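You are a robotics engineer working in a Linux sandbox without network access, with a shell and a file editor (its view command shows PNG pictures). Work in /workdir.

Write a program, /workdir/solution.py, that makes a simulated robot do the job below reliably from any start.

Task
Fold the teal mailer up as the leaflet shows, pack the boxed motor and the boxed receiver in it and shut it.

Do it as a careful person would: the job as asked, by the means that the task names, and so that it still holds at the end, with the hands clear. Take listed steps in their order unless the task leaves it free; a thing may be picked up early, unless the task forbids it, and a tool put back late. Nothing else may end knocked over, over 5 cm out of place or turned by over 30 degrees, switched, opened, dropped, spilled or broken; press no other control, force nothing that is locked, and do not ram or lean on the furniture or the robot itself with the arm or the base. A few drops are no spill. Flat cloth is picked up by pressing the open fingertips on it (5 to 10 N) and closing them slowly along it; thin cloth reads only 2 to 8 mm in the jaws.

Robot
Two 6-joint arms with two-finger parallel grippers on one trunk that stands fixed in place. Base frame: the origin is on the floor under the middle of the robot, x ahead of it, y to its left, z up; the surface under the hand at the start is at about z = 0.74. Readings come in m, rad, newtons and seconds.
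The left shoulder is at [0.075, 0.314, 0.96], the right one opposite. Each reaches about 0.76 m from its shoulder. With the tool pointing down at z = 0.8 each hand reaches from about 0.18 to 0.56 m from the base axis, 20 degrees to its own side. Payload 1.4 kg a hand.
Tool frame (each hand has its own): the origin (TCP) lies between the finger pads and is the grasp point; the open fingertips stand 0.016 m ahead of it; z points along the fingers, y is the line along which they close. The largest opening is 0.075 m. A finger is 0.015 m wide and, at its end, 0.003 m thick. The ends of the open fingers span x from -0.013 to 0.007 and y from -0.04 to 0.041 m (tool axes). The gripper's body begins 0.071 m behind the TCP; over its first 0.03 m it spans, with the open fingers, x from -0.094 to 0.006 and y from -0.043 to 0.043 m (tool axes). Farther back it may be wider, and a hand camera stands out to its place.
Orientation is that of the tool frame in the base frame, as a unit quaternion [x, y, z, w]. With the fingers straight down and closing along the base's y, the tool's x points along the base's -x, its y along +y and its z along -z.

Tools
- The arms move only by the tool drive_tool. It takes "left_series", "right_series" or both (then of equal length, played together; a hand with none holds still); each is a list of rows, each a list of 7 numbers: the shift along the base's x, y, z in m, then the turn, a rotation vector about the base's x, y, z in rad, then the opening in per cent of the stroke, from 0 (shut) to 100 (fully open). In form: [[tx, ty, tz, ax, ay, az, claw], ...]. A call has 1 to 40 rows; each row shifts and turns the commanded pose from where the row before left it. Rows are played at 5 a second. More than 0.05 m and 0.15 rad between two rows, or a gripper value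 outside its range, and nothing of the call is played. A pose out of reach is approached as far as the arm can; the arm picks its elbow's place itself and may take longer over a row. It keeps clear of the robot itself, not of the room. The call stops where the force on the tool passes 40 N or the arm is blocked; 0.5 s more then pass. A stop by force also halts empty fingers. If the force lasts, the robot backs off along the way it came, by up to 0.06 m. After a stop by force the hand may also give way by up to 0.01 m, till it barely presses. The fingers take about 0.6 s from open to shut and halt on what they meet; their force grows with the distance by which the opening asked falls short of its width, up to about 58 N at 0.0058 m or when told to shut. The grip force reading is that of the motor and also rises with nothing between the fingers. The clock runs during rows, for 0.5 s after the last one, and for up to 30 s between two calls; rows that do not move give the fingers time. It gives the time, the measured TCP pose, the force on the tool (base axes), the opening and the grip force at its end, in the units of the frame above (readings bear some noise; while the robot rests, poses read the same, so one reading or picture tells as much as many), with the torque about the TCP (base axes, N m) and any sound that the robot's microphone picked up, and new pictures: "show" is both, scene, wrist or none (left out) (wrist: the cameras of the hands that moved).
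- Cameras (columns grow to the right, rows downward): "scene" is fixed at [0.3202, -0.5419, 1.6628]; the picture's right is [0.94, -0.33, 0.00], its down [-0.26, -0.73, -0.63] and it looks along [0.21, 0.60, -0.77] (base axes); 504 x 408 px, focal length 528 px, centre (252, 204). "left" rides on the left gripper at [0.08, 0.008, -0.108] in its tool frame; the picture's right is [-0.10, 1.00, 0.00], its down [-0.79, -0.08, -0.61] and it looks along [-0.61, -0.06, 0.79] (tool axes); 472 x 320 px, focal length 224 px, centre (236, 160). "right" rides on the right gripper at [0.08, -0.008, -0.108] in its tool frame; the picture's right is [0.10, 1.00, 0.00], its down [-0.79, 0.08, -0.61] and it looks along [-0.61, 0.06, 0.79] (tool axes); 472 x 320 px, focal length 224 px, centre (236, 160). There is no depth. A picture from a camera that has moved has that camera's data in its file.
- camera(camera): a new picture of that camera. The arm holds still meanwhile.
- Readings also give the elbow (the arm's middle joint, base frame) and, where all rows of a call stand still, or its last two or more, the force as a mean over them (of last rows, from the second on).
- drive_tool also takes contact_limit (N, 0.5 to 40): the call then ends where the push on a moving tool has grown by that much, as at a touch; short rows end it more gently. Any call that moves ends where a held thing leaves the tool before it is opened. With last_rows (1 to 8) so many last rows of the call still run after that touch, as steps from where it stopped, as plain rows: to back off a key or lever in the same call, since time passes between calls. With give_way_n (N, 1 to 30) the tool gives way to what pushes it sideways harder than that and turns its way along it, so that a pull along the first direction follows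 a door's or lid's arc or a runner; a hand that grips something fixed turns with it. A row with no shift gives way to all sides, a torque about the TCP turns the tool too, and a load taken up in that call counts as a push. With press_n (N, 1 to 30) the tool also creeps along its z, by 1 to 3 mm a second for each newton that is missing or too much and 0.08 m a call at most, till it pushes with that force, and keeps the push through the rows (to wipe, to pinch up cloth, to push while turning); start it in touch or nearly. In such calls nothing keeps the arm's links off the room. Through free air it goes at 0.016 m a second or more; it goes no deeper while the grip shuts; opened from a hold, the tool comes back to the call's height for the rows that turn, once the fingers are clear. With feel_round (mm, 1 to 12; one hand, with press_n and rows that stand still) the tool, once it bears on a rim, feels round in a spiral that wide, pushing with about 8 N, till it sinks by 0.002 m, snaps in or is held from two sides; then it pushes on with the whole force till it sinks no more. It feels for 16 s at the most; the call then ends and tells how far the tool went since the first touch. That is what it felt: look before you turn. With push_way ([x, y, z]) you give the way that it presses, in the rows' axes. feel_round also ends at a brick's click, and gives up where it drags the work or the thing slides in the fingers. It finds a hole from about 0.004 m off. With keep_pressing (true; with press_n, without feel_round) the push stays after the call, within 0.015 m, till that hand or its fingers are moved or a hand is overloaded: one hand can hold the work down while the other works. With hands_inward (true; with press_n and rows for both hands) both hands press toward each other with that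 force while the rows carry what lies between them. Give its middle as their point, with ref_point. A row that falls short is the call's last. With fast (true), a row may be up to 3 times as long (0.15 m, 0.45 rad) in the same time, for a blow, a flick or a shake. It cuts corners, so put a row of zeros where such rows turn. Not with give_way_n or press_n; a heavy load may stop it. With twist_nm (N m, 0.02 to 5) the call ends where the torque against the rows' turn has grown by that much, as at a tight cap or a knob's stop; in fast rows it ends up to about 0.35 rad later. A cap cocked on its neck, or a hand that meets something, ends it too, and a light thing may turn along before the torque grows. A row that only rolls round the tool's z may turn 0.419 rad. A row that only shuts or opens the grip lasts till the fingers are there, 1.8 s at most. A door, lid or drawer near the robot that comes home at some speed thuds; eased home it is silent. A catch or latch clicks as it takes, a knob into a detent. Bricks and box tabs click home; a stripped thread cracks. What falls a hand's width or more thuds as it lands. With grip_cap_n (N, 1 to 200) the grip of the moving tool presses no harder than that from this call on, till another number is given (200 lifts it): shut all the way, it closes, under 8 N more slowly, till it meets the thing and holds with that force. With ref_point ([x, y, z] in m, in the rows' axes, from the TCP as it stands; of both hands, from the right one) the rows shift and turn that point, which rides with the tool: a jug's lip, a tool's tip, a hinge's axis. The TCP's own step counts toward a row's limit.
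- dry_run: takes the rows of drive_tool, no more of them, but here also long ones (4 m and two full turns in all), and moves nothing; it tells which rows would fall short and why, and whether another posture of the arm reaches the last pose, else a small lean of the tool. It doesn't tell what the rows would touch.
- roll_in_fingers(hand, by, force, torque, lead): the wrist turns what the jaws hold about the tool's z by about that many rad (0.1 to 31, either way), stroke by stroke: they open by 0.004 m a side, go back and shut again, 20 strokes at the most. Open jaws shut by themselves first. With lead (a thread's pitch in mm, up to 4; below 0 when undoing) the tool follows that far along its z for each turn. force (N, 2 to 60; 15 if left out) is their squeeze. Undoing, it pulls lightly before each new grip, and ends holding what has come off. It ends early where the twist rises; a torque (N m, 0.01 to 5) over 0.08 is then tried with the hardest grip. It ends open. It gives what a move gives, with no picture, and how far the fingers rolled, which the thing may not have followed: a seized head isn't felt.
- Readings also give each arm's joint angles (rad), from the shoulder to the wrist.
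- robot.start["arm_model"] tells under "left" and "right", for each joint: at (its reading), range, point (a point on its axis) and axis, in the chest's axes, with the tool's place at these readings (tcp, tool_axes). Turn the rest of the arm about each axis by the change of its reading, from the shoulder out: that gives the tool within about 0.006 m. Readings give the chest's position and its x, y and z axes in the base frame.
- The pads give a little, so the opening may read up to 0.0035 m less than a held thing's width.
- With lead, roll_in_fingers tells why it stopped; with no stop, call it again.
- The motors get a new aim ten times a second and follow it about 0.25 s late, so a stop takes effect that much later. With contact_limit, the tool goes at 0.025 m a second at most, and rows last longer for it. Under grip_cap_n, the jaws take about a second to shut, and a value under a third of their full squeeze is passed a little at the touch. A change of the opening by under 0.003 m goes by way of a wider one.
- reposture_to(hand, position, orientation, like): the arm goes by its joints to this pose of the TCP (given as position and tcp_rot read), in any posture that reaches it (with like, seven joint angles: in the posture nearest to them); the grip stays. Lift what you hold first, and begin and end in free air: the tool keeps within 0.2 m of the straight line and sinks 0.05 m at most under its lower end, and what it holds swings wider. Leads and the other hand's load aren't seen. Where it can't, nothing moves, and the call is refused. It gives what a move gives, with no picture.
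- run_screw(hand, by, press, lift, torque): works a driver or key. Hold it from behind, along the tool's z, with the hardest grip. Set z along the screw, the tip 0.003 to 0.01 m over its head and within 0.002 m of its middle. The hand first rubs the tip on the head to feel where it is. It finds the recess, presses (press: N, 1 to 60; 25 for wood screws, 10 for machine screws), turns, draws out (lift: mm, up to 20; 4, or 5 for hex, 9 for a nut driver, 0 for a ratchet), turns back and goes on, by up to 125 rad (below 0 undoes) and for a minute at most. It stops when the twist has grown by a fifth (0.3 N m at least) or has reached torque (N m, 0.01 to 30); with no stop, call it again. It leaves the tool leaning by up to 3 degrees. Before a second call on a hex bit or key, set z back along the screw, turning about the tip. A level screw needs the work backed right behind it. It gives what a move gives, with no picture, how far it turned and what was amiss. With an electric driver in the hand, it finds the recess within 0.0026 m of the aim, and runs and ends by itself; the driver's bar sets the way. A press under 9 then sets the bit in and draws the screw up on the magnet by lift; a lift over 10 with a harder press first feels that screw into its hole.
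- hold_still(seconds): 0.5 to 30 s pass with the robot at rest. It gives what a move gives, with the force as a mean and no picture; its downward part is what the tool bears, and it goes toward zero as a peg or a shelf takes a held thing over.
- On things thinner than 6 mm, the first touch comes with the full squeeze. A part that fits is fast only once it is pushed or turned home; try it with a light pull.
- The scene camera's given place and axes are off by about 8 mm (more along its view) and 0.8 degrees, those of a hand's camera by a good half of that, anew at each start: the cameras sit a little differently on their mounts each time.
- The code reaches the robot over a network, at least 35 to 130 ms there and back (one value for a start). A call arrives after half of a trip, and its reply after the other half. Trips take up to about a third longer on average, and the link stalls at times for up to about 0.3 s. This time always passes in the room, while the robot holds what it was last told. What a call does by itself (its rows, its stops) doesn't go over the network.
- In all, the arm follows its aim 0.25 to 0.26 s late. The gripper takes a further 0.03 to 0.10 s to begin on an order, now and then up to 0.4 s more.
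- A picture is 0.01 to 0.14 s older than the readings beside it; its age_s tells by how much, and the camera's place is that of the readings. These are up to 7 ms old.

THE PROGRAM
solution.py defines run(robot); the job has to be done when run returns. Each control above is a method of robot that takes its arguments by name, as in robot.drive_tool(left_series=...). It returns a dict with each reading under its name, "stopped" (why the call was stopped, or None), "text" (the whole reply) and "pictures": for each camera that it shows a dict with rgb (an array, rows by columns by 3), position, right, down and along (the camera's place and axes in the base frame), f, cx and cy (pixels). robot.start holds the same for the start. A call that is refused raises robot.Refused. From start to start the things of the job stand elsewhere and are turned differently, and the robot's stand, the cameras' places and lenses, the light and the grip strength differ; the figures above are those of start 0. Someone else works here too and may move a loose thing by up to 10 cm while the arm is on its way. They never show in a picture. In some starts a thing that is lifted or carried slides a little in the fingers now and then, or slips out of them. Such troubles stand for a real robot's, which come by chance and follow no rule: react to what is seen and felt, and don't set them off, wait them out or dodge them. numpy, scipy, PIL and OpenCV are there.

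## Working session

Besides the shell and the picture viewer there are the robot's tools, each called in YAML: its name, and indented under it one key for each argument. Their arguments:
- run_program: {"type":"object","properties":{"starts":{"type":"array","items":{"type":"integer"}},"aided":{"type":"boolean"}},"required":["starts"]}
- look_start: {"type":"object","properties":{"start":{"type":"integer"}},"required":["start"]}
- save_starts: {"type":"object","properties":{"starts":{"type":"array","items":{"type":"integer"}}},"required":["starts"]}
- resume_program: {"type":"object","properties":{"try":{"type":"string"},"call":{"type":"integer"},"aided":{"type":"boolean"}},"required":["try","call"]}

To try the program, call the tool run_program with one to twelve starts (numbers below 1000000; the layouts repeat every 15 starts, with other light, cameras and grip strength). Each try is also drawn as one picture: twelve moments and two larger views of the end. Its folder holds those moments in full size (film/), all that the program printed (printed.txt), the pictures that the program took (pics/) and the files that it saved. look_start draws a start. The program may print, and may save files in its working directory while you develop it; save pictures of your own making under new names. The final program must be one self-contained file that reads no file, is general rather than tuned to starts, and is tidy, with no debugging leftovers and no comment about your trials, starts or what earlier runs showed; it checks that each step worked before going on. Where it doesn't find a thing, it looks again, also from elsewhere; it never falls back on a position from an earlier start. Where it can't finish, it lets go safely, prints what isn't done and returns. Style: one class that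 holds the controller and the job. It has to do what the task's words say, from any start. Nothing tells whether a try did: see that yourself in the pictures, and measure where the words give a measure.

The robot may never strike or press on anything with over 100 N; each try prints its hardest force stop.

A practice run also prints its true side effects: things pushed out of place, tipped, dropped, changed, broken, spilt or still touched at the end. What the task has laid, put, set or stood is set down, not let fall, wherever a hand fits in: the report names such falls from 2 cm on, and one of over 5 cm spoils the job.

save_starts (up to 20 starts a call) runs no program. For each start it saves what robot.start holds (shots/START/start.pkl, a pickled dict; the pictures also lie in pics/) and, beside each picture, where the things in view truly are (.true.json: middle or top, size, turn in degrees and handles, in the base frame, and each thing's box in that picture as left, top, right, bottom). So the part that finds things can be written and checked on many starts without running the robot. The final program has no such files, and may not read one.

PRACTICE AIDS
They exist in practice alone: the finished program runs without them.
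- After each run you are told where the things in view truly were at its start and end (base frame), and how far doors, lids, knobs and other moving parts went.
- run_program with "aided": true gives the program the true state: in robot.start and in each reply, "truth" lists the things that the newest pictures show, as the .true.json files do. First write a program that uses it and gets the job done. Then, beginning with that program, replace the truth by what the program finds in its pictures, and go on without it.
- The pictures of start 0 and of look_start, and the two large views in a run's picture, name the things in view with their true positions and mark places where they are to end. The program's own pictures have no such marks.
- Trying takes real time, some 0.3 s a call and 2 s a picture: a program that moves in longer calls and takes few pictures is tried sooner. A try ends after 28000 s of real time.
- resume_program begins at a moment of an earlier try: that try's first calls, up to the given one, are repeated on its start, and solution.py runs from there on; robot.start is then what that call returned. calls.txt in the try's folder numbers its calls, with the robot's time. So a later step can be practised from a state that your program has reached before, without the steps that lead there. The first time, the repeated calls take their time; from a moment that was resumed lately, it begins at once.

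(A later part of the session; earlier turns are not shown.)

```bash
cd /workdir/src; cat 0_head.py 1_arm.py
```

```text
"""Fold a roll-end mailer, pack two boxed parts in it and shut it.

Lengths are in mm and forces in N. The mailer's frame has its origin under the middle of its
floor, x to the right-hand wall, y to the lid and z up. Moves are written for the right hand
(side +1) and mirrored for the left one (side -1). A tool pose is that of the fingertips.
"""
import re
from functools import partial
from types import SimpleNamespace

import cv2
import numpy as np
from scipy.ndimage import map_coordinates
from scipy.spatial.transform import Rotation

RIGHT, LEFT = 1, -1
HANDS = {RIGHT: 'right', LEFT: 'left'}
TABLE = 740.0
CARD = 3.0
TIP_AHEAD = 16.0
STROKE = 75.0
X, Y, Z = np.eye(3)
TCP = np.eye(4) - TIP_AHEAD * np.outer(np.eye(4)[2], np.eye(4)[3])
ROW_UNITS = np.array([1e3, 1e3, 1e3, 1, 1, 1])  # the robot takes rows to four decimals of m and rad

JOINTS = [0, 1, 3, 4, 5, 6]
STIFFNESS = np.array([80, 80, 80, 10, 10, 10]) * 1e3
FRICTION = np.array([4.5, 12, 9.5, 8, 7.5, 7]) * 1e-3
# Spread of the arm's errors: joint zeros, joint gains, sag, place of the base, camera mount.
ERROR_SPREAD = np.r_[[.05] * 6, [.015] * 6, .003, .003, .015, .015, [4] * 3, [.005] * 3,
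                     [5] * 3, [.01] * 3]
LINK_WEIGHTS = np.triu(np.tile([1.5, 1, .5, 1.2], (4, 1))) * 9.81e-3
USUAL_POSTURE = np.array([.4, .8, 1.3, .8, 1.57, 0])
# One finger's cross-sections: distance behind the tip, least x, thickness.
FINGER = np.array([(0, -7, 2.5), (21, -26, 8), (33, -40, 13), (45, -60, 22), (54, -82, 28),
                   (63, -100, 28), (72, -100, 28)])
FINGER_EDGES = np.array([(x, sign * np.interp(behind, FINGER[:, 0], FINGER[:, 2]), -behind)
                         for behind in range(55) for sign in (1, -1)
                         for x in np.linspace(np.interp(behind, FINGER[:, 0], FINGER[:, 1]), 6, 5)])
TIP_CORNER = np.array([5.5, 1.3, 0])

# The flat blank. Each panel: parent, direction away from its crease, place of the crease, outline.
BLANK = {
    'floor': (None, None, 0, [(-83.2, -44.5), (83.2, -44.5), (83.2, 44.5), (-83.2, 44.5)]),
    'front': ('floor', -Y, 44.5, [(80, -44.5), (-80, -44.5), (-80, -100.1), (-10.7, -100.1),
                                  (-7.6, -92.4), (0, -89.3), (7.6, -92.4), (10.7, -100.1),
                                  (80, -100.1)]),
    'back': ('floor', Y, 44.5, [(-80, 44.5), (80, 44.5), (80, 101.3), (-80, 101.3)]),
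    'lid': ('back', Y, 101.3, [(-72, 101.3), (72, 101.3), (72, 187.1), (-72, 187.1)]),
    'tuck': ('lid', Y, 187.1, [(-66.4, 187.1), (66.4, 187.1), (66.4, 220), (61.8, 229.2),
                               (52, 237.5), (-52, 237.5), (-61.8, 229.2), (-66.4, 220)]),
}
for _s in HANDS:
    for _name, _parent, _crease, _outline in [
        ('front ear', 'front', 80, [(80, -98.3), (95, -97.1), (119, -82.6), (119, -52),
                                    (115, -47.5), (80, -47.5)]),
        ('back ear', 'back', 80, [(80, 47.5), (115, 47.5), (119, 52), (119, 82.6), (95, 97.1),
                                  (80, 98.3)]),
        ('wing', 'lid', 72, [(72, 105), (78, 105.5), (88, 109.2), (98, 115.2), (109.2, 127),
                             (118.8, 141), (118.8, 164), (72, 179.3)]),
        ('outer', 'floor', 83.2, [(83.2, -45.6), (140.2, -45.6), (140.2, 45.6), (83.2, 45.6)]),
        ('top', ('outer', _s), 140.2, [(140.2, -41.6), (147.1, -41.3), (147.1, 41.3),
                                       (140.2, 41.6)]),
        ('inner', ('top', _s), 147.1, [(147.1, -41.3), (200, -38.7), (200, 38.7), (147.1, 41.3)]),
    ]:
        BLANK[_name, _s] = (_parent, _s * X, _crease, [(_s * x, y) for x, y in _outline[::_s]])
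PANELS = list(BLANK)
CREASE_MOMENT = 1.4  # N mm for each mm of a crease, once it yields
BLANK_MIDDLE = np.array([0, 45., 0])

# Places over the blank's middle, and attitudes, from which the hand cameras are calibrated.
FIRST_VIEWS = [((120, -90, 130), (20, 40, 25)), ((110, -60, 80), (15, 50, 0)), ((150, -50, 70), (45, 80, 5)),
               ((120, -120, 80), (35, 15, 55)), ((130, -40, 60), (25, 45, 30))]
CLOSE_VIEWS = [((100, -90, 90), (10, 40, 20)), ((170, -50, 45), (45, 90, 0)), ((120, -130, 50), (40, 5, 75)),
               ((90, 0, 60), (55, 85, 5)), ((90, -70, 45), (25, 20, -20)), ((110, -30, 130), (35, 50, 30)),
               ((200, -60, 60), (15, 60, 10))]


class Failed(Exception):
    """A step did not work."""


def frame(rotation=np.eye(3), place=(0, 0, 0)):
    result = np.eye(4)
    result[:3, :3], result[:3, 3] = rotation, place
    return result


def spin(vector):
    """Rotation matrix of a rotation vector."""
    return cv2.Rodrigues(np.asarray(vector, float))[0]


def turn(axis, degrees):
    return spin(np.asarray(axis) * np.radians(degrees))


def turn_between(start, end):
    """Rotation vector that takes one frame's axes to another's."""
    r = end[:3, :3] @ start[:3, :3].T
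    half = np.array([r[2, 1] - r[1, 2], r[0, 2] - r[2, 0], r[1, 0] - r[0, 1]]) / 2
    sine = np.sqrt(half @ half) + 1e-12
    return half * np.arctan2(sine, (r.trace() - 1) / 2) / sine


def cross(a, b):
    return a[..., [1, 2, 0]] * b[..., [2, 0, 1]] - a[..., [2, 0, 1]] * b[..., [1, 2, 0]]


def hinge(axis, point, radians):
    rotation = spin(axis * radians)
    return frame(rotation, point - rotation @ point)


def carry(pose, points):
    return np.asarray(points, float) @ pose[:3, :3].T + pose[:3, 3]


def nudge(pose, twist):
    """A pose shifted by twist[:3] and turned about its own origin by twist[3:]."""
    return frame(spin(twist[3:]) @ pose[:3, :3], pose[:3, 3] + twist[:3])


def twist_between(start, end):
    return np.concatenate([end[:3, 3] - start[:3, 3], turn_between(start, end)])


def attitude(tilt, heading, yaw, skew=0):
    """Axes of the right tool: its camera yawed from the front to the right, its tip tilted
    towards a heading (0 to the lid, 90 to the left), and a last turn about the closing line."""
    return (turn(turn(Z, heading) @ X, tilt) @ turn(Z, yaw + 90) @ np.diag([-1., 1, -1])
            @ turn(Y, skew))


def wrap(degrees, period=360):
    return (degrees + period / 2) % period - period / 2


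class MailerJob:
    """The controller of both arms, the cameras' model of the mailer, and the job's steps."""

    def __init__(self, robot):
        self.robot = robot
        self.reading = robot.start
        self.arms = {side: self.new_arm(side) for side in HANDS}
        self.scene_error = np.zeros(6)
        self.state = np.zeros(2 + len(PANELS))
        self.spread = np.diag(np.r_[400, 400, .01, [1e-6] * (len(PANELS) - 1)])
        self.sightings, self.blank_places, self.fingertips = [], [], {}
        self.build_blank()

    # ---- The arms' geometry ----

    def new_arm(self, side):
        model = self.reading['arm_model'][HANDS[side]]
        chest = np.array(self.reading['chest position']) * 1e3
        axes = np.array(model['axis'])[JOINTS]
        tool = frame(Rotation.from_matrix(np.array(model['tool_axes']).T).as_matrix(),
                     np.array(model['tcp']) * 1e3 + chest) @ frame(place=TIP_AHEAD * Z)
        arm = SimpleNamespace(
            side=side, name=HANDS[side], zero=np.array(model['at'])[JOINTS], tool=tool,
            limits=np.array(model['range'])[JOINTS], axes=axes / np.linalg.norm(axes, axis=1)[:, None],
            points=np.array(model['point'])[JOINTS] * 1e3 + chest, errors=np.zeros(len(ERROR_SPREAD)),
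            local=np.zeros(6), way=np.zeros(6), force=np.zeros(3))
        arm.screws = np.array([(hinge(axis, point, np.pi / 2) - hinge(axis, point, -np.pi / 2)) / 2
                               for axis, point in zip(arm.axes, arm.points)])
        arm.opening = min(STROKE, self.reading[arm.name + '_gripper_width'] * 1e3)
        self.read_arm(arm)
        arm.aim, arm.wanted = arm.read, arm.joints
        arm.goal = self.true_pose(arm, arm.joints)
        arm.mount = np.linalg.inv(arm.read) @ self.given_camera(self.reading['pictures'][arm.name])
        return arm

    def read_arm(self, arm):
        reading = self.reading
        arm.read = frame(Rotation.from_quat(reading[arm.name + '_tcp_rot']).as_matrix(),
                         np.array(reading[arm.name + '_position']) * 1e3) @ frame(place=TIP_AHEAD * Z)
        arm.joints = self.solve(arm, arm.read, np.array(reading[arm.name + '_joint angles'])[JOINTS])[0]
        arm.width = reading[arm.name + '_gripper_width'] * 1e3

    @staticmethod
    def chain(arm, joints):
        """The ideal arm's tip pose, with a point on each joint's axis and those axes."""
        angles = (joints - arm.zero)[:, None, None]
        links = np.eye(4) + np.sin(angles) * arm.screws + (1 - np.cos(angles)) * (arm.screws @ arm.screws)
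        for index in range(1, 6):
            links[index] = links[index - 1] @ links[index]
        points = (links[:, :3, :3] @ arm.points[..., None])[..., 0] + links[:, :3, 3]
        return links[5] @ arm.tool, points, (links[:, :3, :3] @ arm.axes[..., None])[..., 0]

    def levers(self, arm, joints):
        """How the tip moves with each joint."""
        pose, points, axes = self.chain(arm, joints)
        return cross(axes, pose[:3, 3] - points)

    def solve(self, arm, target, joints):
        """The ideal arm's joint angles for a tip pose, and how far they fall short of it."""
        scale = np.r_[1, 1, 1, 200, 200, 200]
        for _ in range(50):
            pose, points, axes = self.chain(arm, joints)
            miss = twist_between(pose, target) * scale
            if np.linalg.norm(miss) < .01:
                break
            slope = np.hstack([cross(axes, pose[:3, 3] - points), 200 * axes]).T
            step = np.linalg.solve(slope.T @ slope + 10 * np.eye(6), slope.T @ miss)
            joints = joints + step * min(1, .4 / np.abs(step).max())
        return joints, np.linalg.norm(miss)

    def joint_errors(self, arm, joints, errors):
        """By how much the joints truly stand off their readings."""
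        pose, points, axes = self.chain(arm, joints)
        middles = np.vstack([(points[1:4] + points[2:5]) / 2, carry(pose, (-35, 0, -130))])
        levers = np.einsum('jk,jki->ji', LINK_WEIGHTS, middles - points[1:5, None])
        result = errors[:6] + errors[6:12] * (joints - USUAL_POSTURE)
        result[1:5] += errors[12:16] * cross(levers, axes[1:5])[:, 2]
        return result

    @staticmethod
    def base_error(errors):
        middle = frame(place=(400, 0, TABLE))
        return nudge(middle, errors[16:22]) @ np.linalg.inv(middle)

    def true_pose(self, arm, joints, errors=None):
        errors = arm.errors if errors is None else errors
        pose = self.chain(arm, joints + self.joint_errors(arm, joints, errors))[0]
        return nudge(self.base_error(errors) @ pose, arm.local)

    def joints_for(self, arm, pose, near):
        """The readings at which the tip truly has this pose."""
        ideal = np.linalg.inv(self.base_error(arm.errors)) @ nudge(pose, -arm.local)
        true, miss = self.solve(arm, ideal, near)
        joints = true - self.joint_errors(arm, true, arm.errors)
        joints = true - self.joint_errors(arm, joints, arm.errors)
        if miss > .5 or (joints < arm.limits[:, 0] + .03).any() or (joints > arm.limits[:, 1] - .03).any():
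            self.log('UNREACH', arm.name, carry(np.linalg.inv(self.mailer()), pose[:3, 3]), joints, miss)  #D
            raise Failed(f'the {arm.name} hand cannot reach its place')
        return joints

    def tip(self, side):
        """Where the fingertips are, in the mailer's frame as the right hand would have it."""
        arm = self.arms[side]
        place = self.true_pose(arm, arm.joints)[:3, 3]
        return carry(np.linalg.inv(self.mailer()), place) * (side, 1, 1)

    # ---- Motion ----

    def at(self, side, place, axes, opening=0, push=(0, 0, 0), origin=None):
        """A waypoint from its right-handed description in the mailer's (or another) frame."""
        origin = self.mailer() if origin is None else origin
        mirror = np.diag([side, 1., 1])
        pose = origin @ frame(mirror @ axes @ np.diag([1., side, 1]), mirror @ place)
        return SimpleNamespace(pose=pose, opening=opening, push=origin[:3, :3] @ mirror @ push)

    def plan(self, arm, waypoints, pace):
        """Rows through the waypoints that allow for the joints' friction and for the push."""
        steps, last = [], SimpleNamespace(pose=arm.goal, opening=arm.opening, push=arm.force)
        for number, point in enumerate(waypoints):
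            twist = twist_between(last.pose, point.pose)
            length = max(np.linalg.norm(twist[:3]) / pace, np.linalg.norm(twist[3:]) / min(.12, pace / 150),
                         np.linalg.norm(point.push - last.push) / 3, 1)
            shares = np.linspace(0, 1, int(np.ceil(length - .01)) + 1)[1:]
            if point is waypoints[-1] and np.linalg.norm(twist[:3]) / len(shares) > 8:
                shares = np.r_[shares[:-1], 1 - np.array([.4, .12, 0]) / len(shares)]
            steps += [(number, nudge(last.pose, twist * share), point.opening,
                       last.push + (point.push - last.push) * share) for share in shares]
            last = point
        after = SimpleNamespace(**vars(arm))
        rows, after.bound_for = [], []
        for number, pose, opening, push in steps:
            if pose[2, 3] < TABLE - 12:
                raise Failed('a move would go through the table')
            joints = self.joints_for(arm, pose, after.wanted)
            after.way = np.clip(after.way + (joints - after.wanted) / .002, -1, 1)
            lead = FRICTION * after.way + self.levers(arm, joints) @ push / STIFFNESS
            aim = self.chain(arm, joints + lead)[0]
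            after.rows = getattr(after, 'rows', [])[:len(rows)] + [(joints, joints + lead, opening)]  #D
            tcp = after.aim @ TCP
            twist = twist_between(tcp, aim @ TCP)
            parts = int(max(np.linalg.norm(twist[:3]) / 49, np.linalg.norm(twist[3:]) / .148)) + 1
            row = np.round(twist / ROW_UNITS / parts, 4)
            rows += [[*row, opening / STROKE * 100]] * parts
            after.bound_for += [number] * parts
            after.aim = nudge(tcp, row * ROW_UNITS * parts) @ np.linalg.inv(TCP)
            after.wanted, after.goal, after.opening, after.force = joints, pose, opening, push
        return rows, after

    def move(self, paths, pace=35, **options):
        """Take one or both hands through waypoints at `pace` mm a row."""
        plans = {side: self.plan(self.arms[side], path, pace) for side, path in paths.items()}
        count = max(len(rows) for rows, _ in plans.values())
        series = {}
        for side, (rows, after) in plans.items():
            rows += [[0] * 6 + rows[-1][6:]] * (count - len(rows))
            series[after.name + '_series'] = np.array(rows, float).tolist()
            vars(self.arms[side]).update(vars(after))
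        for first in range(0, count, 40):
            self.reading = self.robot.drive_tool(
                **{name: rows[first:first + 40] for name, rows in series.items()}, **options)
            self.calls += 1  #D
            for arm in self.arms.values():
                self.read_arm(arm)
            self.trace(paths)  #D
            stopped = self.reading['stopped'] or ''
            if stopped or 'approached as far' in self.reading['text']:
                for side in paths:
                    self.start_afresh(self.arms[side])
                row = re.search(r'row (\d+)', self.reading['text'])
                if 'left the tool' not in stopped or not row:
                    raise Failed('an arm was stopped on its way')
                # Card that slips between the fingers ends a call too; the rest of the way still holds.
                done = first + int(row[1])
                return self.move({side: path[self.arms[side].bound_for[:done][-1]:]
                                  for side, path in paths.items()}, pace, **options)

    def steer(self, side, path, pace=6):
        """Take a hand to one waypoint after another, making up for how far it missed the last."""
        arm, extra = self.arms[side], np.zeros(3)
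        for point in path:
            self.move({side: [SimpleNamespace(**{**vars(point), 'pose': frame(place=extra) @ point.pose})]}, pace)
            extra = np.clip(extra + .7 * (point.pose - self.true_pose(arm, arm.joints))[:3, 3], -10, 10)
            if getattr(point, 'peek', None): self.log(point.peek, extra, self.peek(-side))  #D

    def start_afresh(self, arm):
        """After a stop the robot aims at where the hand is."""
        arm.aim, arm.wanted, arm.goal = arm.read, arm.joints, self.true_pose(arm, arm.joints)
        arm.way, arm.force = np.zeros(6), np.zeros(3)

    def felt(self, side):
        """The force that the tip exerts, from how far the joints trail their aims (base axes)."""
        arm = self.arms[side]
        trail = self.solve(arm, arm.aim, arm.joints)[0] - arm.joints - FRICTION * arm.way
        return np.linalg.lstsq(self.levers(arm, arm.joints) / (STIFFNESS * FRICTION)[:, None],
                               trail / FRICTION, rcond=None)[0]

    def here(self, side, shift=(0, 0, 0), opening=None):
        """The hand's present goal as a waypoint, shifted along the base's axes."""
        arm = self.arms[side]
        return SimpleNamespace(pose=frame(place=shift) @ arm.goal, push=np.zeros(3),
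                               opening=arm.opening if opening is None else opening)
```

```bash
cd /workdir/src; cat 5_tools.py 6_walls.py 7_sides.py
```

```text
    # ---- Handling card ----

    def lie(self, side, name, degrees=None):
        """Where a panel's flat coordinates lie for the right hand, at its own or another angle."""
        panel = name if name in BLANK else (name, side)
        state = self.state.copy()
        if degrees is not None:
            state[2 + PANELS.index(panel)] = np.radians(degrees)
        mirror = np.diag([side, 1., 1, 1])
        return mirror @ np.linalg.inv(self.mailer()) @ self.panel_frames(state)[0][PANELS.index(panel)] @ mirror

    @staticmethod
    def ahead(axes, way, finger=None):
        """How far the end of the shut fingers, or of one finger, reaches along `way` from its middle."""
        return np.abs(way @ axes) @ (6, 2.5 if finger is None else 1.25, 0)

    def against(self, side, name, point, axes, push=(0, 0, 0), gap=0):
        """A waypoint with the shut fingertips behind a point of a panel and the fingers just touching
        its outer face or its edge; `push` is in the panel's axes."""
        panel = self.lie(side, name)
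        local = FINGER_EDGES @ (panel[:3, :3].T @ axes).T + (*point, 0)
        behind = self.panel_at(local[:, :2]) == 1 + PANELS.index(name if name in BLANK else (name, RIGHT))
        return self.at(side, carry(panel, (*point, -gap - local[behind, 2].max())), axes, push=panel[:3, :3] @ push)

    def hold(self, side, place, axes, force=15):
        """Pin the card to the table with shut fingers."""
        x, y, z = place
        z += self.ahead(axes, Z)
        self.move({side: [self.at(side, (x, y, z) - axes[:, 2] * 45, axes), self.at(side, (x, y, z + 6), axes)]})
        self.move({side: [self.at(side, (x, y, z), axes), self.at(side, (x, y, z), axes, push=-force * Z)]}, 4)

    def let_go(self, side, rise=15):
        self.move({side: [self.here(side), self.here(side, rise * Z)]}, 8)

    def pry(self, side, name, edge, outward, axes, degrees, force, opening=60):
        """Lift a flat panel by the friction of one fingertip on its edge."""
        lower = axes[:, 1] * -np.sign(axes[2, 1]) * (opening / 2 + 1.25)
        offset = outward * self.ahead(axes, outward, 1) + Z * self.ahead(axes, Z, 1) - lower

        def go(pace, *steps):
            path = []
            for angle, gap, rise, inward, up in steps:
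                panel = self.lie(side, name, angle)
                path.append(self.at(side, carry(panel, edge) + offset + gap * outward + rise * Z, axes, opening,
                                    panel[:3, :3] @ (up * Z - inward * outward)))
            self.move({side: path}, pace)

        go(35, (0, 12, 35, 0, 0), (0, 7, 6, 0, 0))
        self.look(side)
        go(4, (0, 7, 0, 0, 0), (0, 7, 0, 0, -4))
        go(3, (0, 0, 0, 2.5, -4), (0, 0, 0, force + 2.5, -3.5))
        go(3, (0, 0, 0, force, -1), (0, 0, 0, force, 0),
           *[(angle, 0, 0, force, force * .4) for angle in np.linspace(0, degrees, 5)[1:]])
        self.log(self.peek(side))  #D
        go(6, (degrees * .6, 0, 0, force / 2, 0), (degrees / 2, 0, 0, 0, 0), (degrees / 2, 20, 0, 0, 0))

    def note(self, side, name, degrees, doubt=8):
        self.expect(name if name in BLANK else (name, side), degrees, doubt)

    def pinch(self, side, name, degrees, point, axes, opening=0, back=0, **options):
        """A waypoint with the fingers about a panel that stands at this angle; `axes` are given for the flat panel."""
        panel = self.lie(side, name, degrees)
        return self.at(side, carry(panel, (*point, CARD / 2) - back * axes[:, 2]), panel[:3, :3] @ axes, opening, **options)

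    def shifted(self, side, point, shift):
        """A waypoint shifted along the mailer's axes, without its push."""
        shift = self.mailer()[:3, :3] @ (np.array(shift) * (side, 1, 1))
        return SimpleNamespace(pose=frame(place=shift) @ point.pose, opening=point.opening, push=np.zeros(3))
    # ---- Front and back walls, and their ears ----

    def tipped(self, y, degrees):
        """The mailer's frame when it is tipped about a line on the table; above 0 its lid rises."""
        return self.mailer() @ hinge(X, Y * y, np.radians(degrees))

    def tip_up(self, side, x, degrees):
        """Tip the mailer's front up by pressing the leaning back wall down. Gives the way back."""
        def presser(share, gap=0):
            place = carry(self.lie(side, 'back', self.angle('back') - share * degrees), (x, 90, CARD + 3 + gap))
            return self.at(side, place, attitude(22, 55, 75))

        self.move({side: [presser(0, 40), presser(0, 8)]})
        self.move({side: [presser(share) for share in np.linspace(0, 1, 6)]}, 6)
        return [presser(.5), presser(0, 5), presser(0, 40)]

    def start_back_wall(self):
        """Pry up an ear of the back wall, and lift the wall by it."""
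        axes = attitude(48, 90, 0, 5)
        above = axes[:, 1] * np.sign(axes[2, 1]) * 13

        def scoop(x, z, push=0):
            return self.at(RIGHT, (x, 72, z) + above, axes, 24, -push * X)

        def grip(degrees, opening, back=0):
            self.expect('back', degrees, 5)
            place = carry(self.lie(RIGHT, 'back ear', 42), (97, 72, CARD / 2))
            tool = turn(X, degrees) @ axes
            return self.at(RIGHT, place - back * tool[:, 2], tool, opening)

        self.hold(LEFT, (10, 20, CARD), attitude(35, 70, 10), 16)
        self.pry(RIGHT, 'back ear', (119, 68, 0), X, attitude(8, 90, 0, -18), 48, 5)
        self.note(RIGHT, 'back ear', 11)
        self.move({RIGHT: [self.at(RIGHT, (160, 72, 45), axes, 24)]})
        self.look(RIGHT)
        self.let_go(LEFT, 30)
        self.hold(LEFT, (-30, 15, CARD), attitude(48, 0, 90), 18)
        self.move({RIGHT: [scoop(140, 22), scoop(126, 4)]})
        self.move({RIGHT: [scoop(102, 3, 1.5)]}, 4)
        self.move({RIGHT: [grip(0, 10), grip(0, 0)]}, 3)
        self.move({RIGHT: [grip(degrees, 0) for degrees in (10, 20, 30, 40)]}, 5)
        self.move({RIGHT: [grip(20, 0), grip(20, 20), grip(20, 20, 45)]}, 6)
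        self.note(RIGHT, 'back ear', 21)
        self.expect('back', 15, 6)
        self.look(RIGHT)

    def raise_back_wall(self):
        def poker(degrees, force, gap=0):
            angles = [np.interp(degrees, (15, 60, 90, 120), column)
                      for column in zip((55, 70, 0), (55, 85, 0), (52, 95, 0), (50, 100, 15))]
            self.expect('back', degrees, 8)
            self.expect('lid', force * 7, 4)
            return self.against(RIGHT, 'tuck', (np.interp(degrees, (50, 100), (54, 40)), 198), attitude(*angles),
                                force * np.array([0, -.3, 1]), gap)

        under = poker(self.angle('back'), 0, 5)
        self.move({RIGHT: [self.shifted(RIGHT, under, (80, -40, 60)), self.shifted(RIGHT, under, (30, -3, 12))]})
        self.move({RIGHT: [under]}, 6)
        self.move({RIGHT: [poker(degrees, 1.5) for degrees in range(20, 116, 10)]}, 10)
        self.log('poked', self.peek(RIGHT))  #D
        self.move({RIGHT: [poker(*step) for step in [(100, 1.2), (85, .8), (70, .4), (60, 0)]]}, 15)
        self.move({RIGHT: [self.shifted(RIGHT, poker(60, 0), (45, 0, 35)),
                           self.at(RIGHT, (150, 50, 200), attitude(40, 80, 10)),
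                           self.at(RIGHT, (190, -20, 130), attitude(35, 70, 20))]})
        self.expect('back', 50, 10)
        self.expect('lid', 8, 5)
        self.let_go(LEFT, 40)
        self.move({LEFT: [self.at(LEFT, (60, 10, 110), attitude(25, 55, 60))]})
        self.look(RIGHT, LEFT)

    def raise_front_wall(self, most=112):
        rest, axes = self.angle('back'), attitude(90, 0, 90, -15)

        def grip(tip, slope, opening=0, back=0, down=0):
            return self.pinch(RIGHT, 'front', slope - tip, (35, -80), axes, opening, back,
                              origin=self.tipped(44.5, -tip), push=turn(X, tip) @ Z * -down)

        tip = rest - 3
        release = self.tip_up(LEFT, 50, tip)
        self.move({RIGHT: [grip(tip, tip, 50, 70)]})
        self.log('tipped', self.peek(RIGHT, 0))  #D
        self.move({RIGHT: [grip(tip, tip, 50), grip(tip, tip, 25), grip(tip, tip)]}, 8)
        self.move({LEFT: release + [self.at(LEFT, (140, 40, 130), attitude(25, 70, 45))]}, 20)
        self.log('pinched', self.arms[RIGHT].width, self.peek(LEFT))  #D
        self.move({RIGHT: [grip(tip * (1 - share), tip + (62 - tip) * min(1, 2 * share), down=3) for share in (.25, .5, .75, 1)]}, 8)
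        self.log('down', self.peek(LEFT))  #D
        self.move({RIGHT: [grip(0, slope, down=6) for slope in np.linspace(70, most, 5)]}, 8)
        self.log('most', self.peek(LEFT))  #D
        self.move({RIGHT: [grip(0, 90, down=3), grip(0, 70, down=1), grip(0, 58), grip(0, 58, 30), grip(0, 58, 30, 60)]}, 12)
        self.expect('front', most / 2, 8)
        self.look(RIGHT, LEFT, shift=8)

    def crease_front_wall(self):
        """Fold the front wall flat onto the floor, so that it springs back to upright."""
        def poker(degrees, force=0, gap=0):
            self.expect('front', degrees, 8)
            return self.against(RIGHT, 'front', (50, -86), attitude(32, 15, 75, -12), force * Z, gap)

        behind = poker(self.angle('front'), gap=6)
        self.move({LEFT: [self.at(LEFT, (80, 10, 100), attitude(35, 85, 10))]})
        self.hold(LEFT, (35, 10, CARD), attitude(40, 88, 5, -10), 16)
        self.move({RIGHT: [self.shifted(RIGHT, behind, (15, -30, 40)), behind]}, 15)
        self.move({RIGHT: [poker(degrees, 2.6) for degrees in range(65, 126, 12)]}, 6)
        self.move({RIGHT: [poker(130, 2.6)]}, 6)
        self.let_go(LEFT, 20)
        self.move({LEFT: [self.at(LEFT, (130, 20, 120), attitude(35, 80, 20))]})
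        self.log('half', self.peek(LEFT))  #D
        self.move({RIGHT: [poker(degrees, 2.8) for degrees in (142, 154, 166, 174)] + [poker(174, 6)]}, 6)
        self.log('flat', self.peek(LEFT))  #D
        self.robot.hold_still(seconds=10)
        self.calls += 1  #D
        self.move({RIGHT: [poker(degrees, (degrees - 85) / 35) for degrees in range(160, 84, -15)]
                   + [poker(82, gap=6), self.shifted(RIGHT, poker(82, gap=6), (15, -15, 50))]}, 10)
        self.expect('front', 88, 8)
        self.look(RIGHT, LEFT, shift=8)

    def fold_ear(self, side, wall):
        """Push an ear round from behind, past square."""
        name, rest = wall + ' ear', self.angle(wall)
        point, first, last = {'front': ((108, -66), (40, 92, -25, -8), (40, 92, -25, -8)),
                              'back': ((109, 72), (55, 102, -5, -21), (55, 90, -15, -25))}[wall]
        start = self.angle((name, side))

        def poker(degrees, force=0, gap=0):
            self.note(side, name, degrees)
            self.expect(wall, rest + force * 6 * np.cos(np.radians(degrees)), 3)
            axes = attitude(*np.add(first, np.clip(degrees / 45, 0, 1) * np.subtract(last, first)))
            return self.against(side, name, point, axes, force * Z, gap)

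        behind = poker(start, gap=5)
        self.move({side: [self.shifted(side, behind, (60, -10, 50)), self.shifted(side, behind, (32, 0, 6))]})
        self.move({side: [behind]}, 6)
        self.move({side: [poker(degrees, 1.8) for degrees in np.linspace(start + 8, 112, 10)]}, 6)
        self.log(name, self.peek(side))  #D
        self.move({side: [poker(90, .9), poker(67), poker(54, gap=4)]}, 10)
        self.move({side: [self.shifted(side, poker(54, gap=4), (45, -5, 30))]})
        self.look(side)

    def pin(self, side):
        """Hold the mailer's floor down for the other hand."""
        self.hold(side, (28, -6, CARD), attitude(40, 85, 10), 16)

    def stand_by(self, side):
        self.move({side: [self.at(side, (190, -20, 130), attitude(30, 70, 20))]})

    def fold_ears(self, side):
        self.stand_by(side)
        self.move({-side: [self.at(-side, (70, -6, 100), attitude(35, 80, 10))]})
        self.pin(-side)
        for wall in ('front', 'back'):
            self.fold_ear(side, wall)
        self.let_go(-side, 70)

    # ---- Side walls ----

    def note_strip(self, side, *degrees):
        for name, value in zip(('outer', 'top', 'inner'), degrees):
            self.note(side, name, value, 8 if name == 'outer' else 4)

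    def lift_strip(self, side):
        """Get the fingertips under a side strip while the mailer is tipped, and crease its outer wall."""
        def poker(degrees, force=0, gap=0):
            self.note_strip(side, degrees, force * 3, force * 2)
            return self.against(side, 'inner', (185, -3), attitude(50, 90, 0, -20), force * Z, gap)

        under = self.at(side, (187, -3, 5), attitude(50, 90, 0, -20))
        self.move({side: [self.shifted(side, under, (70, 0, 40))]})
        self.move({-side: [self.at(-side, (40, 30, 120), attitude(22, 55, 70))]})
        release = self.tip_up(-side, 28, self.angle('back') - 5)
        self.move({side: [self.shifted(side, under, (30, 0, 3)), under]}, 12)
        self.log('under', self.peek(side))  #D
        self.move({-side: release}, 12)
        self.pin(-side)
        self.log('pinned', self.peek(-side))  #D
        self.move({side: [poker(degrees, 1.4) for degrees in range(12, 93, 10)]}, 8)
        self.log('raised', self.peek(-side))  #D
        self.move({side: [poker(70, .7), poker(48), poker(44, gap=10)]}, 14)
        self.note_strip(side, 46, 1, 1)

    def wrap_strip(self, side):
        """Lead the strip over the ears with one finger, the other backing the outer wall."""
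        def finger(angles, normal=0, push=(0, 0, 0), gap=0):
            self.note_strip(side, *angles)
            panel = self.lie(side, 'inner')
            tilt = np.interp(sum(angles), (90, 135, 160, 195, 220, 240, 270), (48, 50, 40, 31, 20, 8, -8))
            axes = attitude(tilt, 90, 0, np.interp(sum(angles), (100, 200), (-20, -28)))
            place = carry(panel, (185, 2, -gap - self.ahead(axes, panel[:3, 2], 1)))
            return self.at(side, place + turn(Y, tilt) @ X * 29, axes, 58, panel[:3, 2] * normal + push)

        start = finger([self.angle((name, side)) for name in ('outer', 'top', 'inner')], gap=5)
        self.move({side: [self.shifted(side, start, (35, 0, -5))]})
        self.move({side: [start]}, 10)
        for group in [[((60, 3, 2), 1), ((75, 4, 3), 1.3), ((89, 6, 5), 1.6), ((90, 16, 12), 2.6)],
                      [((90, 35, 11), 2.2), ((90, 55, 9), 1.8, -.5 * X), ((90, 75, 8), 1.5, -X)],
                      [((90, 95, 8), 1.5, -X), ((90, 105, 16), 2.8, -X)],
                      [((89, 105, 32), 2.6), ((89, 105, 48), 2.3)],
                      [((89, 90, 72), 4, 2 * Z), ((89, 75, 97), 6, 3 * Z), ((89, 68, 112), 8, 3 * Z)],
                      [((89, 75, 105), 6), ((89, 90, 90), 6, -5 * Z)],
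                      [((89, 90, 90), 2, -2 * Z), ((89, 90, 90), 0, 0 * Z, 8)]]:
            self.move({side: [finger(*step) for step in group]}, 5)
            self.log(group[-1][0], self.peek(-side))  #D
        self.move({side: [self.here(side, 65 * Z)]}, 12)
```

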